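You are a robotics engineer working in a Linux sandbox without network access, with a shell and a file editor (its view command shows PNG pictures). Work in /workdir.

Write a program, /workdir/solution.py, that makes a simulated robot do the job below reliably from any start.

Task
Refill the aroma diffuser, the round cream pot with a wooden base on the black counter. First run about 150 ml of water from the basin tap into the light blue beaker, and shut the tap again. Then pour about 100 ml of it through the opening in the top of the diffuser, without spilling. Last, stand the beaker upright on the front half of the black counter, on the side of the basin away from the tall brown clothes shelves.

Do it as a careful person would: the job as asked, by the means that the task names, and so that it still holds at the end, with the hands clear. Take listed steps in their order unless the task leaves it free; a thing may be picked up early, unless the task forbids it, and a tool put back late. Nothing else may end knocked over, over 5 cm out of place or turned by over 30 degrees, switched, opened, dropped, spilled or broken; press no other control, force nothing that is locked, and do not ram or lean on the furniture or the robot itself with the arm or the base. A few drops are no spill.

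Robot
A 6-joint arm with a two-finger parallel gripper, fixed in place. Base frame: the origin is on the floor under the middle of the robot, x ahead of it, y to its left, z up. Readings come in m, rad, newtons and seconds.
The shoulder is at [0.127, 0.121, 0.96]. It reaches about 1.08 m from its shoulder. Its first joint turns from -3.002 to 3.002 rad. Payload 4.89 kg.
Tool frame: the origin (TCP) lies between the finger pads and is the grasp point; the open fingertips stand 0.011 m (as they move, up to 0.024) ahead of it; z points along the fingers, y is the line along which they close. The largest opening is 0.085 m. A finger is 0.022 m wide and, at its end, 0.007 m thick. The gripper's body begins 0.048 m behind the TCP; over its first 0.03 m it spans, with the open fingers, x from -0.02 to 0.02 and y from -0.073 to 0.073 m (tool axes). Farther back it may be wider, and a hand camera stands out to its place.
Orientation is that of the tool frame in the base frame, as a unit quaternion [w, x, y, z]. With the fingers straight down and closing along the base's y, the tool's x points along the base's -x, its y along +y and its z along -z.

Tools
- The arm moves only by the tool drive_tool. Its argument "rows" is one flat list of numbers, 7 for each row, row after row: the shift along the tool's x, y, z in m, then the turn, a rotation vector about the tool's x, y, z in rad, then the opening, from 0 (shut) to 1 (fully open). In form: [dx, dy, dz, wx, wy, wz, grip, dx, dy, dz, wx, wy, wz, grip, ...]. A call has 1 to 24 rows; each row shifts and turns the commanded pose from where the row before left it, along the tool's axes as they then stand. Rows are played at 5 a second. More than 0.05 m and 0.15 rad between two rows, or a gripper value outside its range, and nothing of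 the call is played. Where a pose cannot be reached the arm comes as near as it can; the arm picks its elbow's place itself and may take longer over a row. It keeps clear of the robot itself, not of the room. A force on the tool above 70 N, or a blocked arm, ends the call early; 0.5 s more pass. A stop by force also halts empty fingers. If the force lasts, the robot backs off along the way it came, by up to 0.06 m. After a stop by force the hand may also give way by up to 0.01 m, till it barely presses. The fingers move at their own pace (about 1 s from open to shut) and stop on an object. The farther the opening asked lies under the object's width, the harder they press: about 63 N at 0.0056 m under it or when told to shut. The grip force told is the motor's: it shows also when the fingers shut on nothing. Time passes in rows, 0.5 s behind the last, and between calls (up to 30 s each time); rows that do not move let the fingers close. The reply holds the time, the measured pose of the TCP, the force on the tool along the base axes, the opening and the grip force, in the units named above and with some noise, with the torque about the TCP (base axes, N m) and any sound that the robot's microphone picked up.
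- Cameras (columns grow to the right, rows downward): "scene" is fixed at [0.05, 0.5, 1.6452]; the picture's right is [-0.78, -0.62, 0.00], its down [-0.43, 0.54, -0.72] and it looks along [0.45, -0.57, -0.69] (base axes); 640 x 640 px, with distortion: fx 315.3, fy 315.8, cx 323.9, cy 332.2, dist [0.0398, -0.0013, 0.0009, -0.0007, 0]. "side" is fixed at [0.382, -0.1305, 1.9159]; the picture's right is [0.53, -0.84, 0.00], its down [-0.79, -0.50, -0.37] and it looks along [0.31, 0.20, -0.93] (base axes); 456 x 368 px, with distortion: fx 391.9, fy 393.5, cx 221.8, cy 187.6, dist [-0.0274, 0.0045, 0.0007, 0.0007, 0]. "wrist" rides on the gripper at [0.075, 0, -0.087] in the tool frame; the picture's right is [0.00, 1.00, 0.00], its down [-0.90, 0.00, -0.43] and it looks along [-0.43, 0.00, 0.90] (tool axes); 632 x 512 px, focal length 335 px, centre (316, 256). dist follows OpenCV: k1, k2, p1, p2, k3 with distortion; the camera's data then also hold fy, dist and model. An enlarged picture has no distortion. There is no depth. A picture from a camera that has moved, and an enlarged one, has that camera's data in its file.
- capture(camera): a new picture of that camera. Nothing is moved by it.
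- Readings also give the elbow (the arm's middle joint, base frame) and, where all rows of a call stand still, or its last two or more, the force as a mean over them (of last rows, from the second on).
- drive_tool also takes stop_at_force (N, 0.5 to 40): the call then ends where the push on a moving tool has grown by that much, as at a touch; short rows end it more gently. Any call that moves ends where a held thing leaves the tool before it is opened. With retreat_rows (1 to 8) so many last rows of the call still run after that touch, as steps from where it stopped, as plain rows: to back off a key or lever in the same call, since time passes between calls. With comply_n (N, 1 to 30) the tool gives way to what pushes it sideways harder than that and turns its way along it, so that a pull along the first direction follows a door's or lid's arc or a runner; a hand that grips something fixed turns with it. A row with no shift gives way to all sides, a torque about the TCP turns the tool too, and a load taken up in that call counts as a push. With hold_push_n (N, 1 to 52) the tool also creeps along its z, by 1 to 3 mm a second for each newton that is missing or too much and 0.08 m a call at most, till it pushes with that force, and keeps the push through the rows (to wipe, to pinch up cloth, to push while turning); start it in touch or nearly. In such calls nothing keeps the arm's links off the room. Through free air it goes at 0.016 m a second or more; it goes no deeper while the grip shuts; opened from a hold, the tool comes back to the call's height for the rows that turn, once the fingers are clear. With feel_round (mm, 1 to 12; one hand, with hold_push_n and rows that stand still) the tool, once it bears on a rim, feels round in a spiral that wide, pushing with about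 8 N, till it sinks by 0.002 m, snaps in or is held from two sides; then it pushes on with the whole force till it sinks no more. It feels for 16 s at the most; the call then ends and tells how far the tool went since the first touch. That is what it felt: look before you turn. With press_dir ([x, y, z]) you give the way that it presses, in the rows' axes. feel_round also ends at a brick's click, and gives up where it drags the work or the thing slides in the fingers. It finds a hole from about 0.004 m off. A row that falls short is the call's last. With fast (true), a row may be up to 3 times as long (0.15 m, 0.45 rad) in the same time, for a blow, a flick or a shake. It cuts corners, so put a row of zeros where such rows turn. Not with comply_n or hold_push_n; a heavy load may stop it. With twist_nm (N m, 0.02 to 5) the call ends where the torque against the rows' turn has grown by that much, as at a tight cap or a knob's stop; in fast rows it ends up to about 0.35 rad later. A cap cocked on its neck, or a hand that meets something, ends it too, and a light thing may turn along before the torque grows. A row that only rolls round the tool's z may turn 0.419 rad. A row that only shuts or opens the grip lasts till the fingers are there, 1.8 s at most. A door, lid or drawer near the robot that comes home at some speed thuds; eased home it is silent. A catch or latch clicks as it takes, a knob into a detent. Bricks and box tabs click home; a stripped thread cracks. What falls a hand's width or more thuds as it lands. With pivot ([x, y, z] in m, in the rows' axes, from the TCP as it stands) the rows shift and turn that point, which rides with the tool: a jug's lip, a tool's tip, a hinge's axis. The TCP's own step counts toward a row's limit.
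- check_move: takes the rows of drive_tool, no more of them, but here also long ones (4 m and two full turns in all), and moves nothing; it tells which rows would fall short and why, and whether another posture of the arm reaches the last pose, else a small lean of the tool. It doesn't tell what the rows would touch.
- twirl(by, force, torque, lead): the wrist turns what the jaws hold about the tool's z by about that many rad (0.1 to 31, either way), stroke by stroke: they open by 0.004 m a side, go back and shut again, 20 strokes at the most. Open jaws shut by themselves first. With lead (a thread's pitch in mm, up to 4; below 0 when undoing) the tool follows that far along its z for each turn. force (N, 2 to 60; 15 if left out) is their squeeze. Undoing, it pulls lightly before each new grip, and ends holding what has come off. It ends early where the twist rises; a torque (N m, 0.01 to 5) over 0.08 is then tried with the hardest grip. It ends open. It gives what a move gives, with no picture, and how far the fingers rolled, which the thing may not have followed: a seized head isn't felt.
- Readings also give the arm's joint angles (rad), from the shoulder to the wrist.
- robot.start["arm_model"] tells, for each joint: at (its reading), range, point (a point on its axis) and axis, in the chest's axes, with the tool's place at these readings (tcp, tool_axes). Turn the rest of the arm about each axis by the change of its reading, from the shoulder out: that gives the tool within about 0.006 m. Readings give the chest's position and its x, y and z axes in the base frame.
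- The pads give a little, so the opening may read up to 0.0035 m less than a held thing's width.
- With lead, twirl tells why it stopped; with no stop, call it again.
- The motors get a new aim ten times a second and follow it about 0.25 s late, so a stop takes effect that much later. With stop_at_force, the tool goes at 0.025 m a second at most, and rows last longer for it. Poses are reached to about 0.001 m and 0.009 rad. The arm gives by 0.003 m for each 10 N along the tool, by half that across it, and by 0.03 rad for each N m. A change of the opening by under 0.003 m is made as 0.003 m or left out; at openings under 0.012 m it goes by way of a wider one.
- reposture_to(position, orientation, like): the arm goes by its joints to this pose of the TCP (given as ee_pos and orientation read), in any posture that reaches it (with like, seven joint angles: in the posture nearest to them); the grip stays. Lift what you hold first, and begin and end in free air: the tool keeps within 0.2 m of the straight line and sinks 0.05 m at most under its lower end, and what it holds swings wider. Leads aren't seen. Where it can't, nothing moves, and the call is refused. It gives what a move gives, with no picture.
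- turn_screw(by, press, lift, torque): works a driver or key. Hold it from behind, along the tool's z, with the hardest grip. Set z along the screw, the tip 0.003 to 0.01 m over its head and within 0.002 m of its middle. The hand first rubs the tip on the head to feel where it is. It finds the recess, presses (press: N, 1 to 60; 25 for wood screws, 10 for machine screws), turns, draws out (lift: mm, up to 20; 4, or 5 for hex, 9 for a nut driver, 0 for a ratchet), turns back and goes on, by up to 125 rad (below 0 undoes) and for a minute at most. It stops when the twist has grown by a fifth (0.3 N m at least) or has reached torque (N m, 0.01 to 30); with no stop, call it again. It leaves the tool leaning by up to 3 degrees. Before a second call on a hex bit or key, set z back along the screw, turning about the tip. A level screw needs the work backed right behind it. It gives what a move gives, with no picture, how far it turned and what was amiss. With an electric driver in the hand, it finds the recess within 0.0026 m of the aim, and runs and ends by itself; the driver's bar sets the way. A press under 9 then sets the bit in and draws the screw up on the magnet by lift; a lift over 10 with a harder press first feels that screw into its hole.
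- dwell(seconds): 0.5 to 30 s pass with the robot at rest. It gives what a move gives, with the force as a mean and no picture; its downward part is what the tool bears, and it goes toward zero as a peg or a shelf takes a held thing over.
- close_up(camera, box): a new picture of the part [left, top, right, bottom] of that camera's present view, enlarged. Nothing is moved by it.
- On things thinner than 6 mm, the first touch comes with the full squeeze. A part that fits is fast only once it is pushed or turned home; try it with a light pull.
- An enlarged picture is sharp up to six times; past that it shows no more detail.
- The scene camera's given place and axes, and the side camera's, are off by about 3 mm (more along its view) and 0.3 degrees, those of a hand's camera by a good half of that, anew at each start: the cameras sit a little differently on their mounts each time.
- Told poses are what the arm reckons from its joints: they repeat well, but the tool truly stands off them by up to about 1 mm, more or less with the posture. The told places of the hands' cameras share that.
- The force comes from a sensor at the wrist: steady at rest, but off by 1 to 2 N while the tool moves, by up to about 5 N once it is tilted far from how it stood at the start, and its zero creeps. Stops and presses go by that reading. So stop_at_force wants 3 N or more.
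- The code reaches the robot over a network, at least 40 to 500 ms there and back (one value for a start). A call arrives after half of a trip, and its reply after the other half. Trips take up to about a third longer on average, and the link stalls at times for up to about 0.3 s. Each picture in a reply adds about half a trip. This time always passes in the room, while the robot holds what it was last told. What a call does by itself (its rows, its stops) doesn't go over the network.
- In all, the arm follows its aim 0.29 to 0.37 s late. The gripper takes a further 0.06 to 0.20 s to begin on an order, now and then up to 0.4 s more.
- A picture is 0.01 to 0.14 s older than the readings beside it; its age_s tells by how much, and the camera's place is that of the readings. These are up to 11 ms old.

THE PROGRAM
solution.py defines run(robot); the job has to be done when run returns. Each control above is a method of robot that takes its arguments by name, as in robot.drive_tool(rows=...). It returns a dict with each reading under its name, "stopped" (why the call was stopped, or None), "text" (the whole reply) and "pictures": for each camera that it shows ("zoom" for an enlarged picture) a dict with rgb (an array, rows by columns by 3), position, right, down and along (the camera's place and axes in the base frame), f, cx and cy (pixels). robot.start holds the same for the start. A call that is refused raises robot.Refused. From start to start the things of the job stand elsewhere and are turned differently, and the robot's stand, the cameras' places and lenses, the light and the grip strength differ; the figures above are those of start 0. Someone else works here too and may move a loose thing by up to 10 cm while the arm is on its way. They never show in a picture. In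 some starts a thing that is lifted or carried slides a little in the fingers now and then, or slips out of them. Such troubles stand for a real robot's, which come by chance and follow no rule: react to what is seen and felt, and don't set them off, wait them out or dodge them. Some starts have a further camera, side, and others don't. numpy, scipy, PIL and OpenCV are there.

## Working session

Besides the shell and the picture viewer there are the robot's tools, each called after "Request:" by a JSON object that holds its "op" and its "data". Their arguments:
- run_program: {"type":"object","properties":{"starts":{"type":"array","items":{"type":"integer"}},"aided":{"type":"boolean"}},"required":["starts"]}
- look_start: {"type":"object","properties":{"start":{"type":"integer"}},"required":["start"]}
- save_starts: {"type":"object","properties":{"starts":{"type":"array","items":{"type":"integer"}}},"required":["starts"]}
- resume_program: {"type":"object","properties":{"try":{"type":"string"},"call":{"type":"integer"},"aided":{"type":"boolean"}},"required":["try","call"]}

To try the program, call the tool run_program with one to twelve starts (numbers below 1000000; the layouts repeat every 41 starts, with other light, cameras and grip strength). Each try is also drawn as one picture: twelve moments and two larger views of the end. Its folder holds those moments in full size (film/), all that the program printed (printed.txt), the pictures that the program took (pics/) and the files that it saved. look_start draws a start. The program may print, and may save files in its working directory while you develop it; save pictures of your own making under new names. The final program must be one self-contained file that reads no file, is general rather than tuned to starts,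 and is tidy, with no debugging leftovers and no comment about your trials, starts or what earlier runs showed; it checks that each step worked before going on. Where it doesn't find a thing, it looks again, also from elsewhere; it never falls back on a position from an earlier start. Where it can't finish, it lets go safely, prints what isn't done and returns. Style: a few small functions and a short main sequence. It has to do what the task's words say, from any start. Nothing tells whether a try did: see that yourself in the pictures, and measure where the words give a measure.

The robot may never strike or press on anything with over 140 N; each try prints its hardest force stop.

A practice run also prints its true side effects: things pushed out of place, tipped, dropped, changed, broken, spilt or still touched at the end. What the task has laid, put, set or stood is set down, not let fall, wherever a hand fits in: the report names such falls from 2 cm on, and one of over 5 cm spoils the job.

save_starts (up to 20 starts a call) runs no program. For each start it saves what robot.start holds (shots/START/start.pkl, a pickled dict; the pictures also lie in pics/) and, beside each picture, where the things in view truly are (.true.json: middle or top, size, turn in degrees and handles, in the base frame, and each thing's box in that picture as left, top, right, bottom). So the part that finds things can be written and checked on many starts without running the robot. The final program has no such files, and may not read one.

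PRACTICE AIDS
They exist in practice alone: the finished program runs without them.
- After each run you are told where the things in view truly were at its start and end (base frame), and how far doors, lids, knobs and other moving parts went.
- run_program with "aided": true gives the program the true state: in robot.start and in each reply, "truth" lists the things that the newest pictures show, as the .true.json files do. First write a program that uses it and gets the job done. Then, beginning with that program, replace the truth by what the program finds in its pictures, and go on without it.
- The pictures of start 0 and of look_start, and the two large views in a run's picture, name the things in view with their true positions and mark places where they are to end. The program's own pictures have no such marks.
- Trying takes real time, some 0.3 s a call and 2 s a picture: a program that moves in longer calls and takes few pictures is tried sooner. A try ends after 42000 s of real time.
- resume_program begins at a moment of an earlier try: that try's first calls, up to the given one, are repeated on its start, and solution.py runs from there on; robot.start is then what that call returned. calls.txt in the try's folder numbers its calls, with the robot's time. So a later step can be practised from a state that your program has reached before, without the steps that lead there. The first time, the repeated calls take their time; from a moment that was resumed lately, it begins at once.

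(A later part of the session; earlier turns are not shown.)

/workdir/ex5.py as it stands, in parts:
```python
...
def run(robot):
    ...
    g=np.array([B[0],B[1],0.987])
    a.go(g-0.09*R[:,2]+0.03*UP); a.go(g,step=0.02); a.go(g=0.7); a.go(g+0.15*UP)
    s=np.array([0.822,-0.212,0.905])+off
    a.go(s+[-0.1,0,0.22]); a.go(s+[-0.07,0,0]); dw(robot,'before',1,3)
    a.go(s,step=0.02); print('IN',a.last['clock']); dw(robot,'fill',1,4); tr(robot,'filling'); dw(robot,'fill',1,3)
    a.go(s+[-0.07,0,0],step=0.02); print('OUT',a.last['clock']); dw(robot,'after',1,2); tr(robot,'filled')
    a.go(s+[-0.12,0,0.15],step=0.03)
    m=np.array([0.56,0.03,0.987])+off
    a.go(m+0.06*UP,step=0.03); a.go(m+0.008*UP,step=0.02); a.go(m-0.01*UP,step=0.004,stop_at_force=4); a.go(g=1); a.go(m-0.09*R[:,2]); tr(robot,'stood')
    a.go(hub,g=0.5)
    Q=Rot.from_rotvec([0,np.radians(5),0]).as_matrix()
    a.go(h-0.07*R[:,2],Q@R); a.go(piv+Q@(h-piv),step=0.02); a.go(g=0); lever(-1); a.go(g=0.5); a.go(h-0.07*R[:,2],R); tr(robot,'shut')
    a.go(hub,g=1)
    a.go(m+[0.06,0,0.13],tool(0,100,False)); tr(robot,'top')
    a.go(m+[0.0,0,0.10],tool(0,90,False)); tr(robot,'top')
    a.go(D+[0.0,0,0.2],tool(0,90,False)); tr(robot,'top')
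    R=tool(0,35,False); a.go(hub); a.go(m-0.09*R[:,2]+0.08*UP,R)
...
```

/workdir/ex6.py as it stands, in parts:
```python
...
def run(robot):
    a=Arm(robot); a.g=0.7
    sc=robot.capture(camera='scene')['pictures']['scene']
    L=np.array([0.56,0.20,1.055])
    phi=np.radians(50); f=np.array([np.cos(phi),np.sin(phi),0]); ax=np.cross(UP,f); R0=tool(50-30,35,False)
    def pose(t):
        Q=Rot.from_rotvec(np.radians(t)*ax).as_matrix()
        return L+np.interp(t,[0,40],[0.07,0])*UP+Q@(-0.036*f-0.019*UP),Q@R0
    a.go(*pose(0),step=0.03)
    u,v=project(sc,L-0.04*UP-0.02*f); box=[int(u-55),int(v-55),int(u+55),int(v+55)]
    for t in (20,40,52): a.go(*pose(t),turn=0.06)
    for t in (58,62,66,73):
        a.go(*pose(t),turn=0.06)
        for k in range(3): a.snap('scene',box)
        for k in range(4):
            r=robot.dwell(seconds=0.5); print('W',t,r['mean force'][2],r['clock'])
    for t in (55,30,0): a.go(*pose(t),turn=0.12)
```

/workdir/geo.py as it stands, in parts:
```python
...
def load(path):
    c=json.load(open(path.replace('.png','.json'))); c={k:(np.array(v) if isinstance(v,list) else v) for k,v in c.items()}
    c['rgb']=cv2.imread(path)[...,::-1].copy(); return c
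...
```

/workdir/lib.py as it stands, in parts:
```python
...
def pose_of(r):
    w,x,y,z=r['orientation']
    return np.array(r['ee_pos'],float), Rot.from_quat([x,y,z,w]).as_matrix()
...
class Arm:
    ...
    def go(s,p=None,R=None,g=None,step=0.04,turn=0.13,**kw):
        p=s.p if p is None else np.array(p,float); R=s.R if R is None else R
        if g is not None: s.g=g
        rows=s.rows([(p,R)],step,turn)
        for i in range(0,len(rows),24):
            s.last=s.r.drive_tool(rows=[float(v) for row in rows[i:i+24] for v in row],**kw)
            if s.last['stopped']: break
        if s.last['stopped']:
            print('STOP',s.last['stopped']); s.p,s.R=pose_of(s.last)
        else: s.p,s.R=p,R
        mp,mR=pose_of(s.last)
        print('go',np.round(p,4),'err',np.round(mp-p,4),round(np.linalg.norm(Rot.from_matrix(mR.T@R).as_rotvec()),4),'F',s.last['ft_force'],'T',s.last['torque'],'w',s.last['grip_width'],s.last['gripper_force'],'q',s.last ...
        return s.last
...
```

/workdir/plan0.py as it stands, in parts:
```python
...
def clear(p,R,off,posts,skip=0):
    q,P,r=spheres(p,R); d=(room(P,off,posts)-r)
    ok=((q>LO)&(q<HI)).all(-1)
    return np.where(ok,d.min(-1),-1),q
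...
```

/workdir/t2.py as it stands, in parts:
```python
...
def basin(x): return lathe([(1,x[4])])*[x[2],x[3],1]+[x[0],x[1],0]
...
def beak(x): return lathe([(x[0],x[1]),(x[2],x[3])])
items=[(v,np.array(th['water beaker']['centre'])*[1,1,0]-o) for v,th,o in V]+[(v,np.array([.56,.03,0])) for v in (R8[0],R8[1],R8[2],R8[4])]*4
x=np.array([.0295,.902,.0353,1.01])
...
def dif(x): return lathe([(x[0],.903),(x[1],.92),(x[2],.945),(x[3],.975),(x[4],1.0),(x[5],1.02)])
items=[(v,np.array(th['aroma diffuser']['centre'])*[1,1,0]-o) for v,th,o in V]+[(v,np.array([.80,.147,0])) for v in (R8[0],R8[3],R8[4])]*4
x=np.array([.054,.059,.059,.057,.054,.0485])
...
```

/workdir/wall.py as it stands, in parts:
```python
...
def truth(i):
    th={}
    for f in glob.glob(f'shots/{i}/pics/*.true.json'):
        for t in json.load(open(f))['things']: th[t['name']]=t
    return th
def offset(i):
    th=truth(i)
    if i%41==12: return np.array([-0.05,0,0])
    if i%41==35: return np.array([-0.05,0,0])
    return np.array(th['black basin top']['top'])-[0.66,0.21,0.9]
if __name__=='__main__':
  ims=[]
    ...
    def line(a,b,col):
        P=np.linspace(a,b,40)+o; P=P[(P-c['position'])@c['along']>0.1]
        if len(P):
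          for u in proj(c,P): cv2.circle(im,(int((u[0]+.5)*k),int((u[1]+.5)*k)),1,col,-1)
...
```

View /workdir/view/a.png

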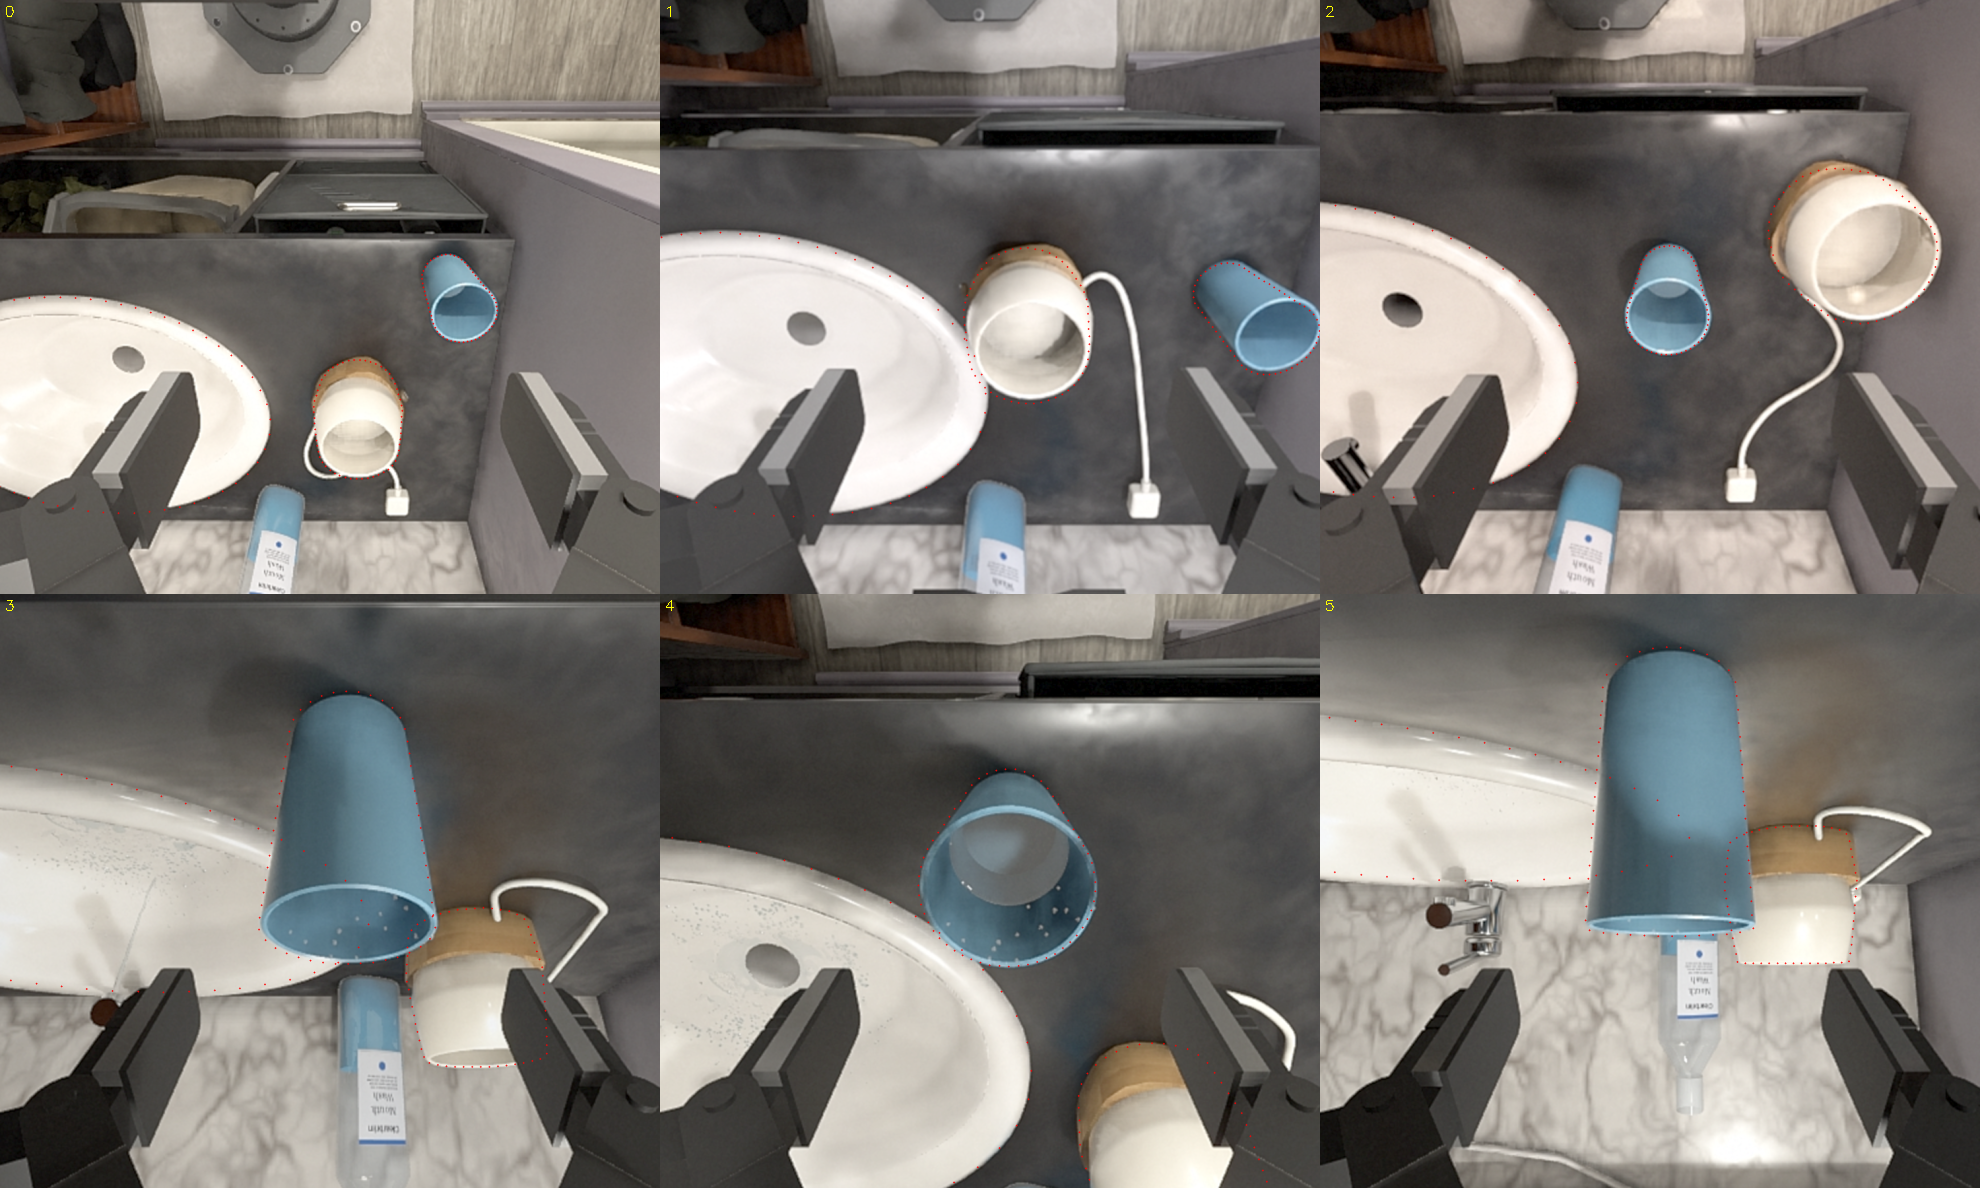

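```bash
cd /workdir && cat > src/core.py <<'E'
"""Refill the aroma diffuser: draw water into the beaker, pour it, and stand the beaker on the counter.

Places are in room axes: the base axes, shifted to lie under the middle of the basin, which is
found first. The beaker and the diffuser are found by fitting their outlines in wrist pictures.
Lengths are in metres, angles in degrees and water in millilitres.
"""
import itertools

import cv2
import numpy as np
from scipy import ndimage
from scipy.spatial.transform import Rotation

X, Y, UP = np.eye(3)
TO_DRAW, TO_POUR = 150, 100

# The fitted room: boxes as (x, x, y, y, z, z), round posts as (x, y, radius, top).
COUNTER = 0.9
BOXES = np.array([[-0.293, 9, -9, 9, -9, COUNTER],     # counter
                  [-0.403, 9, 0.617, 9, -9, 9],        # side wall
                  [0.222, 9, -9, 9, -9, 9],            # back wall
                  [0.047, 9, -9, 9, 1.345, 9],         # mirror shelf
                  [-9, -0.348, -9, -0.175, -9, 9]])    # clothes shelves
POSTS = [(0.177, 0.28, 0.042, 1.2), (0.122, 0.013, 0.075, 1.05)]    # bottle, tap
LEVER_PIVOT = np.array([0.181, 0.013, 0.988])
LEVER_GRIP = np.array([0.083, 0.013, 1.027])
UNDER_TAP = np.array([0.044, 0.013, 0.818])            # the beaker's foot when it catches the stream
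HUB = np.array([-0.11, 0.14, 1.16])                    # free air, high enough to carry the beaker over the things
WORKTOP = (-0.27, 0.22), (0.14, 0.59)                  # where loose things can stand
GOAL = (-0.235, 0.325), (-0.055, 0.545)                # front half of the counter, away from the shelves

# The things.
BEAKER_HEIGHT, BEAKER_RADIUS, GRASP_HEIGHT = 0.11, 0.0353, 0.086
BEAKER_INSIDE = (0.004, BEAKER_HEIGHT), (0.0285, 0.033)    # heights, radii
DIFFUSER_HEIGHT, DIFFUSER_MOUTH = 0.12, 0.0485

# The robot: joint ranges, and the hand as balls (x, y, z, radius) in tool axes.
JOINT_RANGE = np.array([[-2.9, -1.6, 0.25, -1.05, 0.3, -2.95], [2.9, 1.9, 2.7, 4.65, 2.84, 2.95]])
HAND = np.array([(0, side * y, z, r) for side in (1, -1) for y, z, r in
                 [(0.046, 0.003, 0.012), (0.048, -0.018, 0.013), (0.055, -0.04, 0.018),
                  (0.06, -0.065, 0.016), (0.06, -0.085, 0.016), (0.015, -0.068, 0.025)]]
                + [(0, 0, -z, 0.042) for z in (0.115, 0.145, 0.175)]
                + [(0, 0, -0.21, 0.046), (0, 0, -0.26, 0.048), (0.081, 0, -0.098, 0.021), (-0.04, 0, -0.092, 0.022)])
YAWS = np.arange(-90.0, 121, 10)
TAP_PITCH = 55
AMPLE = 0.025                                          # clearance beyond which more is no better


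class Trouble(Exception):
    """A step did not work."""


# ---------------------------------------------------------------- geometry

def unit(v):
    return v / np.linalg.norm(v, axis=-1, keepdims=True)


def turn(axis, degrees):
    angle, skew = np.radians(degrees)[..., None, None], np.cross(np.eye(3), axis)
    return np.eye(3) + np.sin(angle) * skew + (1 - np.cos(angle)) * skew @ skew


def hand(yaw, pitch):
    """Fingers pointing along yaw and pitched down, with the camera beneath them."""
    return turn(UP, yaw) @ turn(Y, 90 + pitch)


def lathe(profile):
    """Points on a round body, given as (radius, height) pairs."""
    ring = turn(UP, np.arange(0, 360, 7.5)) @ X
    return np.concatenate([radius * ring + height * UP for radius, height in profile])


def grid(low, high, step):
    """Points on the counter."""
    xy = np.mgrid[low[0]:high[0] + 1e-6:step, low[1]:high[1] + 1e-6:step].reshape(2, -1).T
    return np.column_stack([xy, np.full(len(xy), COUNTER)])


BASIN = lathe([(1, 0.002)]) * [0.209, 0.273, 1]
BEAKER = lathe([(0.0298, 0.002), (BEAKER_RADIUS, BEAKER_HEIGHT)])
DIFFUSER = lathe([(0.056, 0.003), (0.06, 0.043), (0.054, 0.1), (0.0495, DIFFUSER_HEIGHT)])


def water_held(tilt=0.0, level=BEAKER_HEIGHT):
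    """The water in the tilted beaker when it stands up to this level on the low side."""
    x, z = np.mgrid[-0.0335:0.034:0.0005, 0.00425:BEAKER_HEIGHT:0.0005]
    chord = 2 * np.sqrt(np.maximum(np.interp(z, *BEAKER_INSIDE) ** 2 - x ** 2, 0))
    wet = z < level - (np.interp(level, *BEAKER_INSIDE) - x) * np.tan(np.radians(tilt))
    return chord[wet].sum() * 0.0005 ** 2 * 1e6


def posture(p, R):
    """Joint angles for tool poses in base axes, and the corners of the arm from wrist to shoulder."""
    shoulder, along = np.array([0.06, 0, 0.96]), R[..., 2]
    wrist = p - 0.242 * along
    x, y = wrist[..., 0] - shoulder[0], wrist[..., 1]
    q1 = np.arctan2(y, x) - np.arcsin(np.minimum(0.134 / np.hypot(x, y), 1))
    out = turn(UP, np.degrees(q1)) @ X
    left = np.cross(UP, out)
    link = unit(np.cross(along, left))
    forearm = wrist - 0.1 * link
    far, high = ((forearm - shoulder) * out).sum(-1), forearm[..., 2] - shoulder[2]
    q3 = np.arccos(np.clip((far ** 2 + high ** 2 - 0.425 ** 2 - 0.392 ** 2) / (2 * 0.425 * 0.392), -1, 1))
    q2 = np.arctan2(far, high) - np.arctan2(0.392 * np.sin(q3), 0.425 + 0.392 * np.cos(q3))
    q4 = (q2 + q3 + np.pi / 2 - np.arctan2((link * out).sum(-1), link[..., 2]) + 1.3) % (2 * np.pi) - 1.3
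    q5 = np.arccos((along * left).sum(-1))
    q6 = np.arctan2((link * R[..., 1]).sum(-1), -(link * R[..., 0]).sum(-1))
    elbow = shoulder + 0.425 * (np.sin(q2)[..., None] * out + np.cos(q2)[..., None] * UP)
    corners = [wrist, forearm, forearm - 0.14 * left, elbow, elbow + 0.15 * left, shoulder + 0.14 * left]
    return np.stack([q1, q2, q3, q4, q5, q6], -1), corners


def distance(points, posts):
    """How far points lie from the room and from these posts."""
    beyond = [np.maximum(box[::2] - points, points - box[1::2]) for box in BOXES]
    beyond += [np.stack([np.hypot(points[..., 0] - x, points[..., 1] - y) - radius, points[..., 2] - top], -1)
               for x, y, radius, top in posts]
    return np.min([np.linalg.norm(np.maximum(b, 0), axis=-1) for b in beyond], 0)


def grasp_way(foot, R):
    """Tool places for taking up or leaving the beaker: standing off, halfway, grasping, lifted."""
    grasp, back = foot + GRASP_HEIGHT * UP, 0.03 * UP - 0.09 * R[..., 2]
    return np.stack([grasp + back, grasp + back / 2, grasp + 0 * back, grasp + 0 * back + 0.15 * UP], -2)


# ---------------------------------------------------------------- seeing

def climb(score, x, step, axes):
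    """Pattern search for the best score(x, slack), along the given axes and with shrinking steps."""
    moves = np.array(list(itertools.product((0, -1, 1), repeat=len(axes)))) @ axes
    for _ in range(60):
        best = np.argmax([score(x + step * move, 0.6 * step) for move in moves])
        x, step = x + step * moves[best], step if best else step / 2
        if step < 0.0002:
            break
    return x


class View:
    """A wrist picture, as brightness and blueness, with a mask of what the hand does not hide."""

    def __init__(self, picture, origin):
        self.eye = picture["position"] - origin
        self.axes = np.array([picture["right"], picture["down"], picture["along"]])
        self.f, self.centre = picture["f"], np.array([picture["cx"], picture["cy"]]) - 0.5
        logs = cv2.GaussianBlur(np.log(picture["rgb"].astype(np.float32) + 12), (0, 0), 0.8)
        self.bright, self.blue = logs.mean(2), 3 * (logs[..., 1:].mean(2) - logs[..., 0])
        y, x = (np.indices(self.bright.shape) - self.centre[::-1, None, None]) / self.f
        self.free = 1.0 - ((y > 0.115) & (abs(x) > 0.3) | (y > 0.66))

    def project(self, points):
        local = (points - self.eye) @ self.axes.T
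        return self.centre + self.f * local[..., :2] / np.maximum(local[..., 2:], 0.02)

    def hull(self, body):
        return cv2.convexHull(self.project(body).astype(np.float32))[:, 0]

    def covered(self, body):
        return cv2.fillConvexPoly(np.zeros(self.free.shape), self.hull(body).round().astype(np.int32), 1)

    def match(self, image, body, slack=0.0):
        """How much higher the image is just inside the body's outline than just outside: 1 at best."""
        hull = self.hull(body)
        hull = np.vstack([hull, hull[:1]])
        run = np.r_[0, np.cumsum(np.linalg.norm(np.diff(hull, axis=0), axis=1))]
        outline = np.column_stack([np.interp(np.arange(120) * run[-1] / 120, run, column) for column in hull.T])
        outward = unit(np.roll(outline, -1, 0) - np.roll(outline, 1, 0))[:, ::-1] * [1, -1]
        gap = max(2.0, slack * self.f / np.linalg.norm(body[0] - self.eye))
        pixels = np.stack([outline - gap * outward, outline + gap * outward]).transpose(2, 0, 1)[::-1]
        inner, outer = ndimage.map_coordinates(image, pixels, order=1)
        seen = ndimage.map_coordinates(self.free, pixels, order=0).min(0) > 0
        return np.tanh(2 * (inner - outer))[seen].sum() / max(seen.sum(), 50)

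    def locate(self, image, body, low, high, least, step=0.016):
        """Where the body stands on the counter between these corners, or None if it isn't seen."""
        def score(place, slack=0.0):
            return self.match(image, body + place, slack)
        places = sorted(grid(low, high, step), key=lambda place: -score(place, 0.6 * step))
        best = max((climb(score, place, step / 2, np.eye(3)[:2]) for place in places[:4]), key=score)
        self.quality = score(best)
        return best if score(best) > least else None

    def clutter(self):
        """Points on the counter where something thin and pale lies, such as the cord."""
        places = grid((GOAL[0][0] - 0.04, GOAL[0][1] - 0.06), (GOAL[1][0] + 0.06, GOAL[1][1] + 0.05), 0.003)
        pale = cv2.morphologyEx(self.bright, cv2.MORPH_TOPHAT, np.ones((15, 15))) * self.free
        return places[ndimage.map_coordinates(pale, self.project(places + 0.004 * UP).T[::-1], order=1) > 0.5]


# ---------------------------------------------------------------- moving

class Arm:
    """The robot in room axes, with what it knows of the things about it."""

    def __init__(self, robot):
        self.robot, self.reply, self.origin, self.opening = robot, robot.start, np.zeros(3), 1.0
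        self.beaker = self.diffuser = self.clutter = None
        self.held = None            # (pitch at which the beaker is upright, its foot in tool axes)
        self.lever = 0.0

    @property
    def p(self):
        return self.reply["ee_pos"] - self.origin

    @property
    def R(self):
        return Rotation.from_quat(np.roll(self.reply["orientation"], -1)).as_matrix()

    def holding(self, foot, R):
        """The tool pose that puts the held beaker's foot here."""
        return foot - R @ self.held[1], R

    def held_body(self, pitch, foot):
        return self.p + (BEAKER @ hand(0, pitch) + foot) @ self.R.T

    def look(self):
        return View(self.robot.capture(camera="wrist")["pictures"]["wrist"], self.origin)

    def clearance(self, p, R, mind_beaker=True):
        """The least room that arm and hand have along ways of poses; negative where a pose is out of reach."""
        p, R = np.broadcast_arrays(p[..., None], R)
        q, corners = posture(p[..., 0] + self.origin, R)
        balls, posts = HAND, list(POSTS)
        if self.diffuser is not None:
            posts += [(*self.diffuser[:2], 0.063, COUNTER + 0.085), (*self.diffuser[:2], 0.05, COUNTER + DIFFUSER_HEIGHT)]
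        if mind_beaker and self.held:
            axis = self.held[1] + np.outer([0.025, 0.055, 0.085], UP @ hand(0, self.held[0]))
            balls = np.vstack([HAND, np.column_stack([axis, [0.036] * 3])])
        elif mind_beaker and self.beaker is not None:
            posts.append((*self.beaker[:2], BEAKER_RADIUS, COUNTER + BEAKER_HEIGHT))
        room = (distance((p + R @ balls[:, :3].T if False else p[..., :1] + R @ balls[:, :3].T).swapaxes(-1, -2), posts) - balls[:, 3]).min(-1)
        for a, b, count, radius in zip(corners, corners[1:], (3, 4, 8, 3, 6), (0.048, 0.048, 0.047, 0.062, 0.058)):
            room = np.minimum(room, distance(np.linspace(a, b, count) - self.origin, posts).min(0) - radius)
        return np.where(((q > JOINT_RANGE[0]) & (q < JOINT_RANGE[1])).all(-1), room, -1).min(-1)

    def steps(self, poses, step):
        """The way through these poses, cut into steps that fit a row."""
        way = [(self.p, self.R)]
        for p, R in poses:
            p0, R0 = way[-1]
            spin = Rotation.from_matrix(R0.T @ R).as_rotvec()
            count = int(max(np.linalg.norm(p - p0) / step, np.linalg.norm(spin) / 0.135)) + 1
            way += [(p0 + (p - p0) * t, R0 @ Rotation.from_rotvec(spin * t).as_matrix())
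                    for t in np.arange(1, count + 1) / count]
        return way

    def drive(self, rows, **options):
        self.reply = self.robot.drive_tool(rows=[float(v) for row in rows for v in (*row, self.opening)], **options)
        return self.reply["stopped"]

    def move(self, *poses, step=0.03, **options):
        """Go through the poses; tells whether a touch that was asked for ended the move."""
        way = self.steps(poses, step)
        rows = [(*(p - p0) @ R0, *Rotation.from_matrix(R0.T @ R).as_rotvec()) for (p0, R0), (p, R) in zip(way, way[1:])]
        for first in range(0, len(rows), 24):
            stopped = self.drive(rows[first:first + 24], **options)
            if self.held and not 0.06 < self.reply["grip_width"] < 0.076:
                self.held = self.beaker = None
                raise Trouble("the beaker slipped out of the fingers")
            if stopped and not options:
                raise Trouble(stopped)
            if stopped:
                return True
        return False

    def grip(self, opening):
        self.opening = opening
        self.drive([np.zeros(6)])
        return self.reply["grip_width"]

    def travel(self, p, R):
        """Go to a pose by the simplest way that has room: straight, over the things, or by the hub."""
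        rise, fall = [(np.maximum(place, [-9, -9, HUB[2]]), axes) for place, axes in ((self.p, self.R), (p, R))]
        pitch = -np.degrees(np.arcsin(np.clip(R[2, 2], -1, 1)))
        routes = [[], [rise, fall]] + [[rise, (HUB + up * UP, hand(0, pitch)), fall] for up in (0, 0.08)]
        ways = [self.steps(route + [(p, R)], 0.02) for route in routes]
        room = [self.clearance(*map(np.array, zip(*way[1:]))) for way in ways]
        self.move(*routes[choose(room, np.arange(len(routes)) * 0.002)], (p, R))
        if np.linalg.norm(self.p - p) > 0.004:
            self.move((p, R))
        if np.linalg.norm(self.p - p) > 0.004:
            raise Trouble("the arm fell short of a pose")


def choose(room, cost):
    """The index of the cheapest option among those with most room."""
    best = np.argmax(np.minimum(room, AMPLE) - cost)
    if np.ravel(room)[best] < 0.002:
        raise Trouble("there is no room for the arm")
    return best


# ---------------------------------------------------------------- finding the things

def find_basin(arm):
    """Set the room axes: roughly from afar, then from above the basin."""
    for place in ([0.4, -0.1, 1.33], [0.36, -0.2, 1.3], [0.42, 0.0, 1.36]):
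        arm.move((np.array(place), hand(0, 90)), step=0.04)
        view = arm.look()
        rough = view.locate(view.bright, BASIN, (0.55, -0.42), (0.92, -0.02), 0.45, step=0.03)
        if rough is not None:
            arm.origin = rough * [1, 1, 0]
            break
    else:
        raise Trouble("the basin was not found")
    arm.travel(np.array([-0.13, 0.013, 1.33]), hand(0, 90))
    view = arm.look()
    exact = view.locate(view.bright, BASIN, (-0.03, -0.03), (0.03, 0.03), 0.45)
    if exact is None:
        raise Trouble("the basin was not found from above")
    arm.origin = arm.origin + exact * [1, 1, 0]


def survey(arm):
    """Find the beaker, the diffuser and the cord from above."""
    beaker = diffuser = None
    for place in ([-0.15, 0.39, 1.31], [-0.2, 0.3, 1.3], [-0.1, 0.42, 1.25]):
        arm.travel(np.array(place), hand(0, 90))
        view = arm.look()
        if beaker is None:
            beaker = view.locate(view.blue, BEAKER, *WORKTOP, 0.55)
        if diffuser is None:
            diffuser, arm.clutter = view.locate(view.bright, DIFFUSER, *WORKTOP, 0.45), view.clutter()
        if beaker is not None and diffuser is not None:
            arm.beaker, arm.diffuser = beaker, diffuser
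            return
    raise Trouble("no upright beaker was found" if beaker is None else "the diffuser was not found")


def near(place, reach):
    return place[:2] - reach, place[:2] + reach


def measure_water(arm):
    """Look into the standing beaker and tell how much it holds, from the rim of the water's grey surface."""
    R = hand(YAWS, 90)
    p = arm.beaker + 0.2 * UP + 0.012 * R[..., 0]
    best = choose(arm.clearance(p[:, None], R[:, None]), abs(YAWS) * 1e-4)
    arm.travel(p[best], R[best])
    view = arm.look()
    arm.beaker = view.locate(view.blue, BEAKER, *near(arm.beaker, 0.11), 0.55)
    if arm.beaker is None:
        raise Trouble("the beaker was not seen from above")
    view.free *= view.covered(lathe([(0.031, BEAKER_HEIGHT)]) + arm.beaker)
    levels = np.arange(0.004, 0.1, 0.00025)
    scores = [view.match(-view.blue, lathe([(np.interp(h, *BEAKER_INSIDE), h)]) + arm.beaker) for h in levels]
    view.quality = max(scores)
    return water_held(level=levels[np.argmax(scores)]) if max(scores) > 0.3 else 0.0


def check_hold(arm):
    """See how the beaker sits in the fingers now."""
    view, (pitch, foot) = arm.look(), arm.held
    middle = foot + 0.06 * UP @ hand(0, pitch)

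    def hold(x):
        return pitch + 1000 * x[1], middle + x * [1, 0, 1] - 0.06 * UP @ hand(0, pitch + 1000 * x[1])

    def score(x, slack=0.0):
        return view.match(view.blue, arm.held_body(*hold(x)), slack)
    best = max((climb(score, np.zeros(3), step, np.eye(3)) for step in (0.002, 0.008)), key=score)
    view.quality = score(best)
    if score(best) < 0.4:
        raise Trouble("the beaker is not seen in the fingers")
    arm.held = hold(best)
    return view


# ---------------------------------------------------------------- handling the beaker

def grasp_room(arm, feet, pitch):
    """The room for grasping at each of these places, from each of YAWS."""
    R = hand(YAWS, pitch)
    return arm.clearance(grasp_way(feet[..., None, :], R), R[:, None], mind_beaker=False)


def pick_up(arm, pitch):
    """Take the beaker by its upper wall, looking again on the way in case it has been moved."""
    arm.grip(1.0)
    for _ in range(5):
        if arm.beaker is None:
            survey(arm)
        planned = arm.beaker
        R = hand(YAWS[choose(grasp_room(arm, planned, pitch), abs(YAWS) * 1e-4)], pitch)
        arm.travel(grasp_way(planned, R)[0], R)
        view = arm.look()
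        arm.beaker = view.locate(view.blue, BEAKER, *near(planned, 0.032), 0.55)
        if arm.beaker is None or np.linalg.norm(arm.beaker - planned) > 0.012:
            continue
        standoff, _, grasp, _ = grasp_way(arm.beaker, R)
        arm.move((standoff, R), (grasp, R), step=0.02)
        view = arm.look()
        seen = view.locate(view.blue, BEAKER, *near(arm.beaker, 0), 0.4)
        if seen is not None and np.linalg.norm(seen - arm.beaker) < 0.006 and 0.064 < arm.grip(0.7) < 0.074:
            arm.held, arm.beaker = (pitch, (seen - arm.p) @ arm.R * [1, 0, 1]), None
            arm.move((grasp + 0.15 * UP, R), step=0.02)
            check_hold(arm)
            return
        arm.grip(1.0)
        arm.move((standoff, R), step=0.02)
        arm.beaker = None
    raise Trouble("the beaker could not be grasped")


def free_spot(arm, pitches):
    """A clear place on the front half of the counter where the hand has room at these pitches."""
    spots = grid(*GOAL, 0.02)
    room = np.min([grasp_room(arm, spots, pitch).max(-1) for pitch in pitches], 0)
    room = np.minimum(room, np.linalg.norm(spots - arm.diffuser, axis=1) - 0.1)
    for point in arm.clutter:
        room = np.minimum(room, np.linalg.norm(spots - point, axis=1) - 0.032)
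    return spots[choose(room, 0.02 * np.linalg.norm(spots[:, :2] - np.mean(GOAL, 0), axis=1))]


def put_down(arm, spot):
    """Lower the beaker until the counter bears it, let go, and see that it stands."""
    yaw = YAWS[choose(grasp_room(arm, spot, arm.held[0]), abs(YAWS) * 1e-4)]
    arm.travel(*arm.holding(spot + 0.15 * UP, hand(yaw, arm.held[0])))
    arm.move(arm.holding(spot + 0.03 * UP, hand(yaw, arm.held[0])), step=0.02)
    check_hold(arm)
    R = hand(yaw, arm.held[0])
    arm.move(arm.holding(spot + 0.015 * UP, R), step=0.01)
    if not arm.move(arm.holding(spot - 0.015 * UP, R), step=0.004, stop_at_force=4):
        raise Trouble("the counter was not felt under the beaker")
    arm.held = None
    arm.grip(1.0)
    arm.move((grasp_way(spot, R)[0], R), step=0.02)
    view = arm.look()
    arm.beaker = view.locate(view.blue, BEAKER, *near(spot, 0.016), 0.55)
    if arm.beaker is None:
        raise Trouble("the beaker is not standing where it was put")


# ---------------------------------------------------------------- the tap

def about_pivot(p, R, angle):
    return LEVER_PIVOT + turn(Y, angle) @ (p - LEVER_PIVOT), turn(Y, angle) @ R


def lever_angle(p):
    return np.degrees(np.arctan2(p[2] - LEVER_PIVOT[2], LEVER_PIVOT[0] - p[0]))


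def set_tap(arm, angle):
    """Pinch the lever and swing it to this angle; 0 presses it home."""
    R = hand(0, TAP_PITCH)
    standoff = LEVER_GRIP - 0.07 * R[:, 2], R
    arm.opening = 0.5
    arm.travel(standoff[0] - 0.03 * R[:, 2], R)
    arm.move(standoff)
    arm.look()
    arm.move(about_pivot(LEVER_GRIP, R, arm.lever), step=0.02)
    try:
        if not 0.008 < arm.grip(0.0) < 0.02:
            raise Trouble("the tap's lever was missed")
        start, before = (arm.p, arm.R), arm.lever
        for _ in range(5):
            arm.move(about_pivot(*start, (angle or -1) - before), step=0.003)
            arm.lever = before + lever_angle(arm.p) - lever_angle(start[0])
            if arm.lever > angle - 0.3 if angle else arm.lever < 0.2:
                break
        else:
            raise Trouble("the tap's lever does not move")
    finally:
        arm.grip(0.5)
        arm.move(standoff, step=0.02)
        arm.look()
        arm.move((standoff[0] - 0.03 * R[:, 2], R))
    arm.lever = arm.lever if angle else 0.0


def catch_water(arm, amount):
    """Hold the beaker in the stream; its gain in weight tells the flow, and so how long to stay."""
    def pose(back, up):
        return arm.holding(UNDER_TAP - back * X + up * UP, hand(0, arm.held[0]))
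    arm.travel(*pose(0.11, 0.15))
    arm.move(pose(0.07, 0))
    check_hold(arm)
    arm.move(pose(0.07, 0), pose(0, 0), step=0.02)
    entered, times, weights, flow = arm.reply["clock"], [], [], 0.0
    while True:
        reply = arm.robot.dwell(seconds=1)
        times.append(reply["clock"] - entered)
        weights.append(-reply["mean force"][2] / 0.00981)
        if len(times) > 1:
            flow = np.polyfit(times, weights, 1)[0]
            left = amount / max(flow, 0.1) - times[-1] - 1.0
            if left < 2.4 or (times[-1] > 8 and flow < 2):
                break
    if 0.6 < left < 2.4:
        arm.robot.dwell(seconds=max(left - 0.7, 0.5))
    arm.move(pose(0.07, 0), pose(0.11, 0.15), step=0.02)
    arm.fill_log = flow, times, weights, left
    return flow


# ---------------------------------------------------------------- pouring

def pour_poses(arm, hold, heading, swing, tilts):
    """Tool poses that tip the beaker toward heading, with its lip kept low over the diffuser's opening."""
    past, t = 0.008, np.radians(tilts)
    above = 0.008 + np.minimum((DIFFUSER_MOUTH + past) * np.tan(np.radians(87) - t), BEAKER_HEIGHT * np.cos(t))
    lip = arm.diffuser + past * turn(UP, heading) @ X + (DIFFUSER_HEIGHT + above)[:, None] * UP
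    tipped = turn(UP, heading) @ turn(Y, tilts)
    R = tipped @ hand(swing, hold[0])
    return lip - tipped @ [BEAKER_RADIUS, 0, BEAKER_HEIGHT] - R @ hold[1], R


def pour_room(arm, hold):
    """All ways of pouring as (heading, swing of the hand from it), with the room that each has."""
    ways = np.array(list(itertools.product(range(-120, 121, 15), range(-45, 46, 15))), float)
    p, R = pour_poses(arm, hold, ways[:, :1], ways[:, 1:], np.arange(0.0, 81, 10))
    return ways, arm.clearance(p, R, mind_beaker=False)


def pouring_pitch(arm):
    """The pitch of grasp that has room both for taking the beaker and for pouring."""
    pitches = np.array([35, 45, 55])
    room = [min(grasp_room(arm, arm.beaker, pitch).max(),
                pour_room(arm, (pitch, -GRASP_HEIGHT * UP @ hand(0, pitch)))[1].max()) for pitch in pitches]
    return pitches[choose(room, pitches * 1e-4)]


def sight_diffuser(arm, reach):
    """Look past the held beaker; tells whether the diffuser still stands where it was."""
    view = check_hold(arm)
    view.free *= 1 - cv2.dilate(view.covered(arm.held_body(*arm.held)), np.ones((7, 7)))
    seen = view.locate(view.bright, DIFFUSER, *near(arm.diffuser, reach), 0.3)
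    arm.sight_log = seen
    return True


def pour(arm, to_keep):
    """Tip the beaker in one brisk sweep, as far as the tilt at which it holds back this much."""
    ways, room = pour_room(arm, arm.held)
    heading, swing = ways[choose(room, abs(ways.sum(1)) * 3e-5 + abs(ways[:, 1]) * 1e-4)]
    yaw = heading + swing
    for side in (-28, 28):
        R = hand(yaw, arm.held[0])
        p = arm.diffuser + 0.27 * UP - turn(UP, yaw + side) @ X * 0.3 + turn(UP, yaw) @ X * 0.113
        if arm.clearance(p[None], R[None]) > 0.02:
            arm.travel(p, R)
            sight_diffuser(arm, 0.112)
            break
    p, R = pour_poses(arm, arm.held, heading, swing, np.zeros(1))
    arm.travel(p[0] + 0.015 * UP, R[0])
    sight_diffuser(arm, 0.016)
    tilts = np.arange(45, 86, 0.5)
    end = np.interp(-to_keep, [-water_held(tilt) for tilt in tilts], tilts) + 1.0
    arm.pour_log = heading, swing, end
    for sweep in (np.linspace(0, 42, 11),
                  np.r_[np.linspace(42, end, round((end - 42) / 3) + 1)[1:], [end] * 3, np.linspace(end, 42, 6)[1:]],
                  np.linspace(35, 0, 6)):
        arm.move(*zip(*pour_poses(arm, arm.held, heading, swing, sweep)), step=0.045)
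    arm.move((arm.p + 0.015 * UP, arm.R))
    check_hold(arm)


# ---------------------------------------------------------------- the job

def draw_water(arm):
    """Run the tap, catch the water, stand the beaker and shut the tap; tells how much it then holds."""
    water, angle = 0.0, 5.0
    for _ in range(3):
        spot = free_spot(arm, (TAP_PITCH, 35))
        set_tap(arm, angle)
        pick_up(arm, TAP_PITCH)
        flow = catch_water(arm, TO_DRAW - water)
        put_down(arm, spot)
        set_tap(arm, 0)
        arm.grip(1.0)
        water = measure_water(arm)
        if water > TO_DRAW - 25:
            return water
        angle += 2 * (flow < 2)
    raise Trouble("the beaker did not fill")


def refill(arm, water):
    survey(arm)
    pick_up(arm, pouring_pitch(arm))
    pour(arm, water - TO_POUR)
    put_down(arm, free_spot(arm, [arm.held[0]]))
    return water - measure_water(arm)


def run(robot):
    arm = Arm(robot)
    find_basin(arm)
    survey(arm)
    water = draw_water(arm)
    poured = refill(arm, water)
    survey(arm)
    print(f"Done: drew {water:.0f} ml and poured {poured:.0f} ml.")
E
sed -i 's/(p + R @ balls\[:, :3\].T if False else p\[..., :1\] + R @ balls\[:, :3\].T)/(p[..., :1] + R @ balls[:, :3].T)/' src/core.py
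cat > mock.py <<'E'
"""Kinematic mock: tests the planning of src/core.py with stubbed vision."""
import sys,time,pickle,importlib,traceback; sys.path.insert(0,'src')
import numpy as np, core as C
from scipy.spatial.transform import Rotation as Rot
from wall import truth,offset
B0=np.array([0.778,-0.225,0])
class Robot:
    def __init__(s,i,B,D,o):
        st=pickle.load(open(f'shots/{i}/start.pkl','rb')); s.p=np.array(st['ee_pos']); s.R=C.hand(0,90); s.w=0.085; s.t=0; s.B,s.D,s.o=B,D,o; s.held=None; s.start=s.rep(None); s.minc=9; s.q=None; s.jump=0
    def rep(s,stop): return dict(ee_pos=list(s.p),orientation=list(np.roll(Rot.from_matrix(s.R).as_quat(),1)),grip_width=s.w,clock=s.t,stopped=stop,ft_force=[0,0,0],**{'mean force':[0,0,-s.t*0.085]})
    def drive_tool(s,rows,**k):
        stop=None; rows=np.reshape(rows,(-1,7)); assert len(rows)<=24
        for r in rows:
            assert np.linalg.norm(r[:3])<=0.05 and np.linalg.norm(r[3:6])<=0.15,r
            s.p=s.p+s.R@r[:3]; s.R=s.R@Rot.from_rotvec(r[3:6]).as_matrix(); s.t+=0.2
            q,_=C.posture(s.p,s.R)
            if s.q is not None: s.jump=max(s.jump,abs(q-s.q).max())
            s.q=q
            if not((q>C.JOINT_RANGE[0]-.05)&(q<C.JOINT_RANGE[1]+.05)).all(): print('   LIMIT',q.round(2),(s.p-s.o).round(3))
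            if r[6]==0.7 and s.held is None: s.held=(s.B+s.o-s.p)@s.R
            if r[6]==1: s.held=None
            s.w={0:0.0137,0.7:0.0699}.get(r[6],r[6]*0.085)
            if s.held is not None:
                s.B=s.p+s.R@s.held-s.o
                if 'stop_at_force' in k and s.B[2]<=0.9: stop='touch'; s.B[2]=0.9; break
        s.t+=0.75; return s.rep(stop)
    def dwell(s,seconds): s.t+=seconds+0.75; return s.rep(None)
class FakeView:
    bright='bright'; blue='blue'
    def __init__(s,arm): s.arm=arm; s.free=np.ones((4,4))
    def locate(s,im,body,lo,hi,least,step=0):
        r=s.arm.robot
        return (r.o-s.arm.origin+[0,0,.9]) if body is C.BASIN else r.B.copy() if body is C.BEAKER else r.D.copy()
    def clutter(s,*a): return np.zeros((0,3))
    def covered(s,b): return np.zeros((4,4))
    def match(s,*a): return 1
C.Arm.look=lambda s:FakeView(s)
C.check_hold=lambda arm:FakeView(arm)
mw=C.measure_water
def fake_measure(arm):
    FakeView.blue=0; mw(arm); arm.n=getattr(arm,'n',0)+1; return 150 if arm.n==1 else 50
C.measure_water=fake_measure
LOG=[]
ch=C.choose
def choose(room,cost,*a):
    k=ch(room,cost,*a); LOG.append((round(float(np.ravel(room)[k])*1000),sys._getframe(1).f_code.co_name+'<'+sys._getframe(2).f_code.co_name)); return k
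C.choose=choose
ARMS=[]; ini=C.Arm.__init__
def init(s,r): ini(s,r); ARMS.append(s)
C.Arm.__init__=init
def one(i,jitter=None):
    th=truth(i); o=offset(i)+B0
    B,D=[np.array([*th[n]['centre'][:2],0.9])-o for n in('water beaker','aroma diffuser')]
    if jitter is not None: B,D=jitter(B,D)
    r=Robot(i,B.copy(),D,o); LOG.clear(); t=time.time()
    try: C.run(r)
    except Exception as e: print('   FAIL',repr(e),[f.name for f in traceback.extract_tb(e.__traceback__)][2:])
    a=ARMS[-1]
    print(i,'B',B[:2].round(2),'D',D[:2].round(2),'end',r.B[:2].round(2),'pour',np.round(getattr(a,'pour_log',0),0),sorted(LOG)[:2],'t',round(r.t),'jump',round(r.jump,2),'cpu',round(time.time()-t,1))
if __name__=='__main__':
    for i in (map(int,sys.argv[1:]) if sys.argv[1:] else range(41)): one(i)
E
python3 mock.py 2>&1 | grep -v ^Done; python3 - <<'E'
import sys; sys.path.insert(0,'/workdir/src')
import core as C
print([(t,round(C.water_held(t))) for t in (45,50,55,59,65,70,73,75,78,80)], C.water_held(level=0.057))
E
```

```text
0 B [-0.15  0.56] D [0.01 0.34] end [-0.15  0.42] pour [-75.  15.  75.] [(12, 'travel<pour'), (19, 'pour<refill')] t 127 jump 0.29 cpu 0.9
1 B [-0.15  0.57] D [0.   0.52] end [-0.15  0.43] pour [-15.  30.  75.] [(8, 'pour<refill'), (8, 'pouring_pitch<refill')] t 127 jump 0.3 cpu 0.9
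2 B [-0.16  0.45] D [0.02 0.37] end [-0.15  0.43] pour [ 75. -15.  75.] [(12, 'travel<pour'), (19, 'pour<refill')] t 128 jump 0.3 cpu 0.8
3 B [-0.24  0.52] D [-0.05  0.41] end [-0.17  0.43] pour [75.  0. 75.] [(12, 'travel<pour'), (24, 'pick_up<draw_water')] t 132 jump 0.31 cpu 0.9
4 B [-0.19  0.45] D [0.01 0.36] end [-0.16  0.43] pour [ 75. -15.  75.] [(12, 'travel<pour'), (19, 'pour<refill')] t 129 jump 0.31 cpu 0.9
5 B [-0.25  0.53] D [-0.05  0.45] end [-0.17  0.4 ] pour [60.  0. 75.] [(12, 'travel<pour'), (25, 'pour<refill')] t 129 jump 0.29 cpu 1.0
6 B [-0.16  0.47] D [0.   0.36] end [-0.15  0.42] pour [-60.  15.  75.] [(12, 'travel<pour'), (19, 'pour<refill')] t 127 jump 0.28 cpu 0.8
7 B [-0.16  0.49] D [-0.01  0.38] end [-0.16  0.43] pour [ 60. -15.  75.] [(12, 'travel<pour'), (19, 'pour<refill')] t 129 jump 0.33 cpu 0.9
8 B [-0.26  0.49] D [-0.04  0.44] end [-0.17  0.43] pour [75.  0. 75.] [(12, 'travel<pour'), (27, 'travel<put_down')] t 132 jump 0.29 cpu 1.3
9 B [-0.24  0.49] D [-0.04  0.33] end [-0.15  0.43] pour [75.  0. 75.] [(12, 'travel<pour'), (27, 'travel<put_down')] t 132 jump 0.36 cpu 0.9
10 B [-0.12  0.53] D [-0.2   0.34] end [-0.15  0.5 ] pour [ 0.  0. 75.] [(12, 'travel<pour'), (26, 'pick_up<draw_water')] t 132 jump 0.25 cpu 0.9
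11 B [0.02 0.46] D [-0.2   0.54] end [-0.13  0.42] pour [15. 15. 75.] [(12, 'travel<pour'), (19, 'pour<refill')] t 131 jump 0.27 cpu 0.9
12 B [-0.18  0.55] D [-0.17  0.41] end [-0.06  0.35] pour [ 0.  0. 75.] [(12, 'travel<pour'), (15, 'pick_up<draw_water')] t 134 jump 0.28 cpu 0.9
13 B [-0.17  0.3 ] D [-0.03  0.49] end [-0.16  0.43] pour [-30.  15.  75.] [(8, 'pour<refill'), (9, 'pouring_pitch<refill')] t 124 jump 0.28 cpu 1.0
14 B [-0.18  0.52] D [-0.02  0.38] end [-0.15  0.43] pour [90.  0. 75.] [(12, 'travel<pour'), (20, 'pour<refill')] t 132 jump 0.3 cpu 0.9
15 B [-0.2   0.56] D [-0.11  0.42] end [-0.23  0.45] pour [ 0.  0. 75.] [(12, 'travel<pour'), (26, 'free_spot<draw_water')] t 130 jump 0.26 cpu 0.8
16 B [-0.2   0.32] D [0.02 0.48] end [-0.15  0.43] pour [-30.  30.  75.] [(8, 'pour<refill'), (8, 'pouring_pitch<refill')] t 126 jump 0.3 cpu 0.9
17 B [-0.15  0.53] D [-0.14  0.32] end [-0.16  0.46] pour [ 0.  0. 75.] [(12, 'travel<pour'), (27, 'pick_up<refill')] t 131 jump 0.28 cpu 0.9
18 B [-0.21  0.3 ] D [-0.15  0.52] end [-0.15  0.39] pour [ 0. 15. 75.] [(12, 'travel<pour'), (19, 'pour<refill')] t 126 jump 0.29 cpu 0.9
19 B [-0.14  0.5 ] D [-0.01  0.49] end [-0.16  0.43] pour [105. -15.  75.] [(10, 'pour<refill'), (10, 'pouring_pitch<refill')] t 132 jump 0.3 cpu 0.9
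20 B [-0.01  0.36] D [-0.06  0.53] end [-0.16  0.43] pour [-15.  15.  75.] [(8, 'pour<refill'), (8, 'pouring_pitch<refill')] t 124 jump 0.3 cpu 0.9
21 B [-0.25  0.37] D [0.03 0.4 ] end [-0.15  0.43] pour [ 75. -15.  75.] [(12, 'travel<pour'), (19, 'pour<refill')] t 129 jump 0.3 cpu 0.9
22 B [-0.21  0.49] D [-0.    0.43] end [-0.15  0.43] pour [ 60. -15.  75.] [(12, 'travel<pour'), (19, 'pour<refill')] t 129 jump 0.3 cpu 0.9
23 B [-0.24  0.32] D [-0.03  0.51] end [-0.16  0.43] pour [-30.  30.  75.] [(8, 'pour<refill'), (8, 'pouring_pitch<refill')] t 126 jump 0.29 cpu 0.9
24 B [-0.21  0.44] D [-0.07  0.43] end [-0.19  0.42] pour [60.  0. 75.] [(12, 'travel<pour'), (27, 'free_spot<draw_water')] t 130 jump 0.3 cpu 0.9
25 B [-0.16  0.54] D [0.01 0.38] end [-0.15  0.43] pour [ 75. -15.  75.] [(12, 'travel<pour'), (19, 'pour<refill')] t 131 jump 0.3 cpu 0.9
26 B [-0.18  0.48] D [-0.04  0.46] end [-0.17  0.43] pour [75.  0. 75.] [(12, 'travel<pour'), (27, 'travel<put_down')] t 130 jump 0.29 cpu 0.9
27 B [-0.21  0.52] D [-0.04  0.5 ] end [-0.15  0.43] pour [-30.  30.  75.] [(8, 'pour<refill'), (8, 'pouring_pitch<refill')] t 128 jump 0.3 cpu 0.8
28 B [-0.23  0.51] D [-0.13  0.32] end [-0.18  0.44] pour [ 0.  0. 75.] [(12, 'travel<pour'), (27, 'free_spot<draw_water')] t 133 jump 0.25 cpu 0.9
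29 B [-0.03  0.47] D [-0.21  0.5 ] end [-0.12  0.4 ] pour [ 0.  0. 75.] [(12, 'travel<pour'), (25, 'pick_up<refill')] t 131 jump 0.25 cpu 0.9
30 B [-0.22  0.31] D [-0.05  0.42] end [-0.17  0.44] pour [75.  0. 75.] [(12, 'travel<pour'), (25, 'free_spot<draw_water')] t 129 jump 0.31 cpu 0.8
31 B [-0.19  0.31] D [-0.05  0.54] end [-0.16  0.42] pour [-15.  30.  75.] [(8, 'pour<refill'), (8, 'pouring_pitch<refill')] t 125 jump 0.29 cpu 0.9
32 B [-0.13  0.38] D [-0.18  0.55] end [-0.14  0.43] pour [30. 15. 75.] [(12, 'travel<pour'), (14, 'pour<refill')] t 129 jump 0.23 cpu 0.9
33 B [-0.22  0.5 ] D [0.02 0.34] end [-0.15  0.43] pour [ 75. -15.  75.] [(12, 'travel<pour'), (19, 'pour<refill')] t 130 jump 0.32 cpu 0.9
34 B [-0.25  0.49] D [-0.03  0.5 ] end [-0.15  0.42] pour [-30.  30.  75.] [(8, 'pour<refill'), (8, 'pouring_pitch<refill')] t 128 jump 0.29 cpu 0.9
35 B [-0.19  0.51] D [-0.02  0.47] end [-0.15  0.43] pour [105. -15.  75.] [(12, 'travel<pour'), (19, 'pour<refill')] t 132 jump 0.29 cpu 0.9
36 B [-0.22  0.57] D [0.01 0.44] end [-0.16  0.43] pour [ 75. -15.  75.] [(12, 'travel<pour'), (19, 'pour<refill')] t 130 jump 0.3 cpu 0.9
37 B [-0.14  0.32] D [-0.06  0.46] end [-0.17  0.4 ] pour [60.  0. 75.] [(12, 'travel<pour'), (27, 'travel<put_down')] t 127 jump 0.29 cpu 0.8
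38 B [-0.2   0.53] D [0.   0.33] end [-0.16  0.42] pour [-60.  15.  75.] [(12, 'travel<pour'), (19, 'pour<refill')] t 128 jump 0.29 cpu 0.9
39 B [-0.23  0.36] D [-0.14  0.5 ] end [-0.2   0.39] pour [ 0.  0. 75.] [(12, 'travel<pour'), (25, 'pick_up<refill')] t 127 jump 0.28 cpu 0.9
40 B [-0.15  0.4 ] D [-0.02  0.45] end [-0.15  0.43] pour [90.  0. 75.] [(12, 'travel<pour'), (20, 'pour<refill')] t 130 jump 0.3 cpu 0.9
[(45, 209), (50, 191), (55, 168), (59, 146), (65, 107), (70, 75), (73, 57), (75, 46), (78, 31), (80, 22)] 146.20482245718756
```

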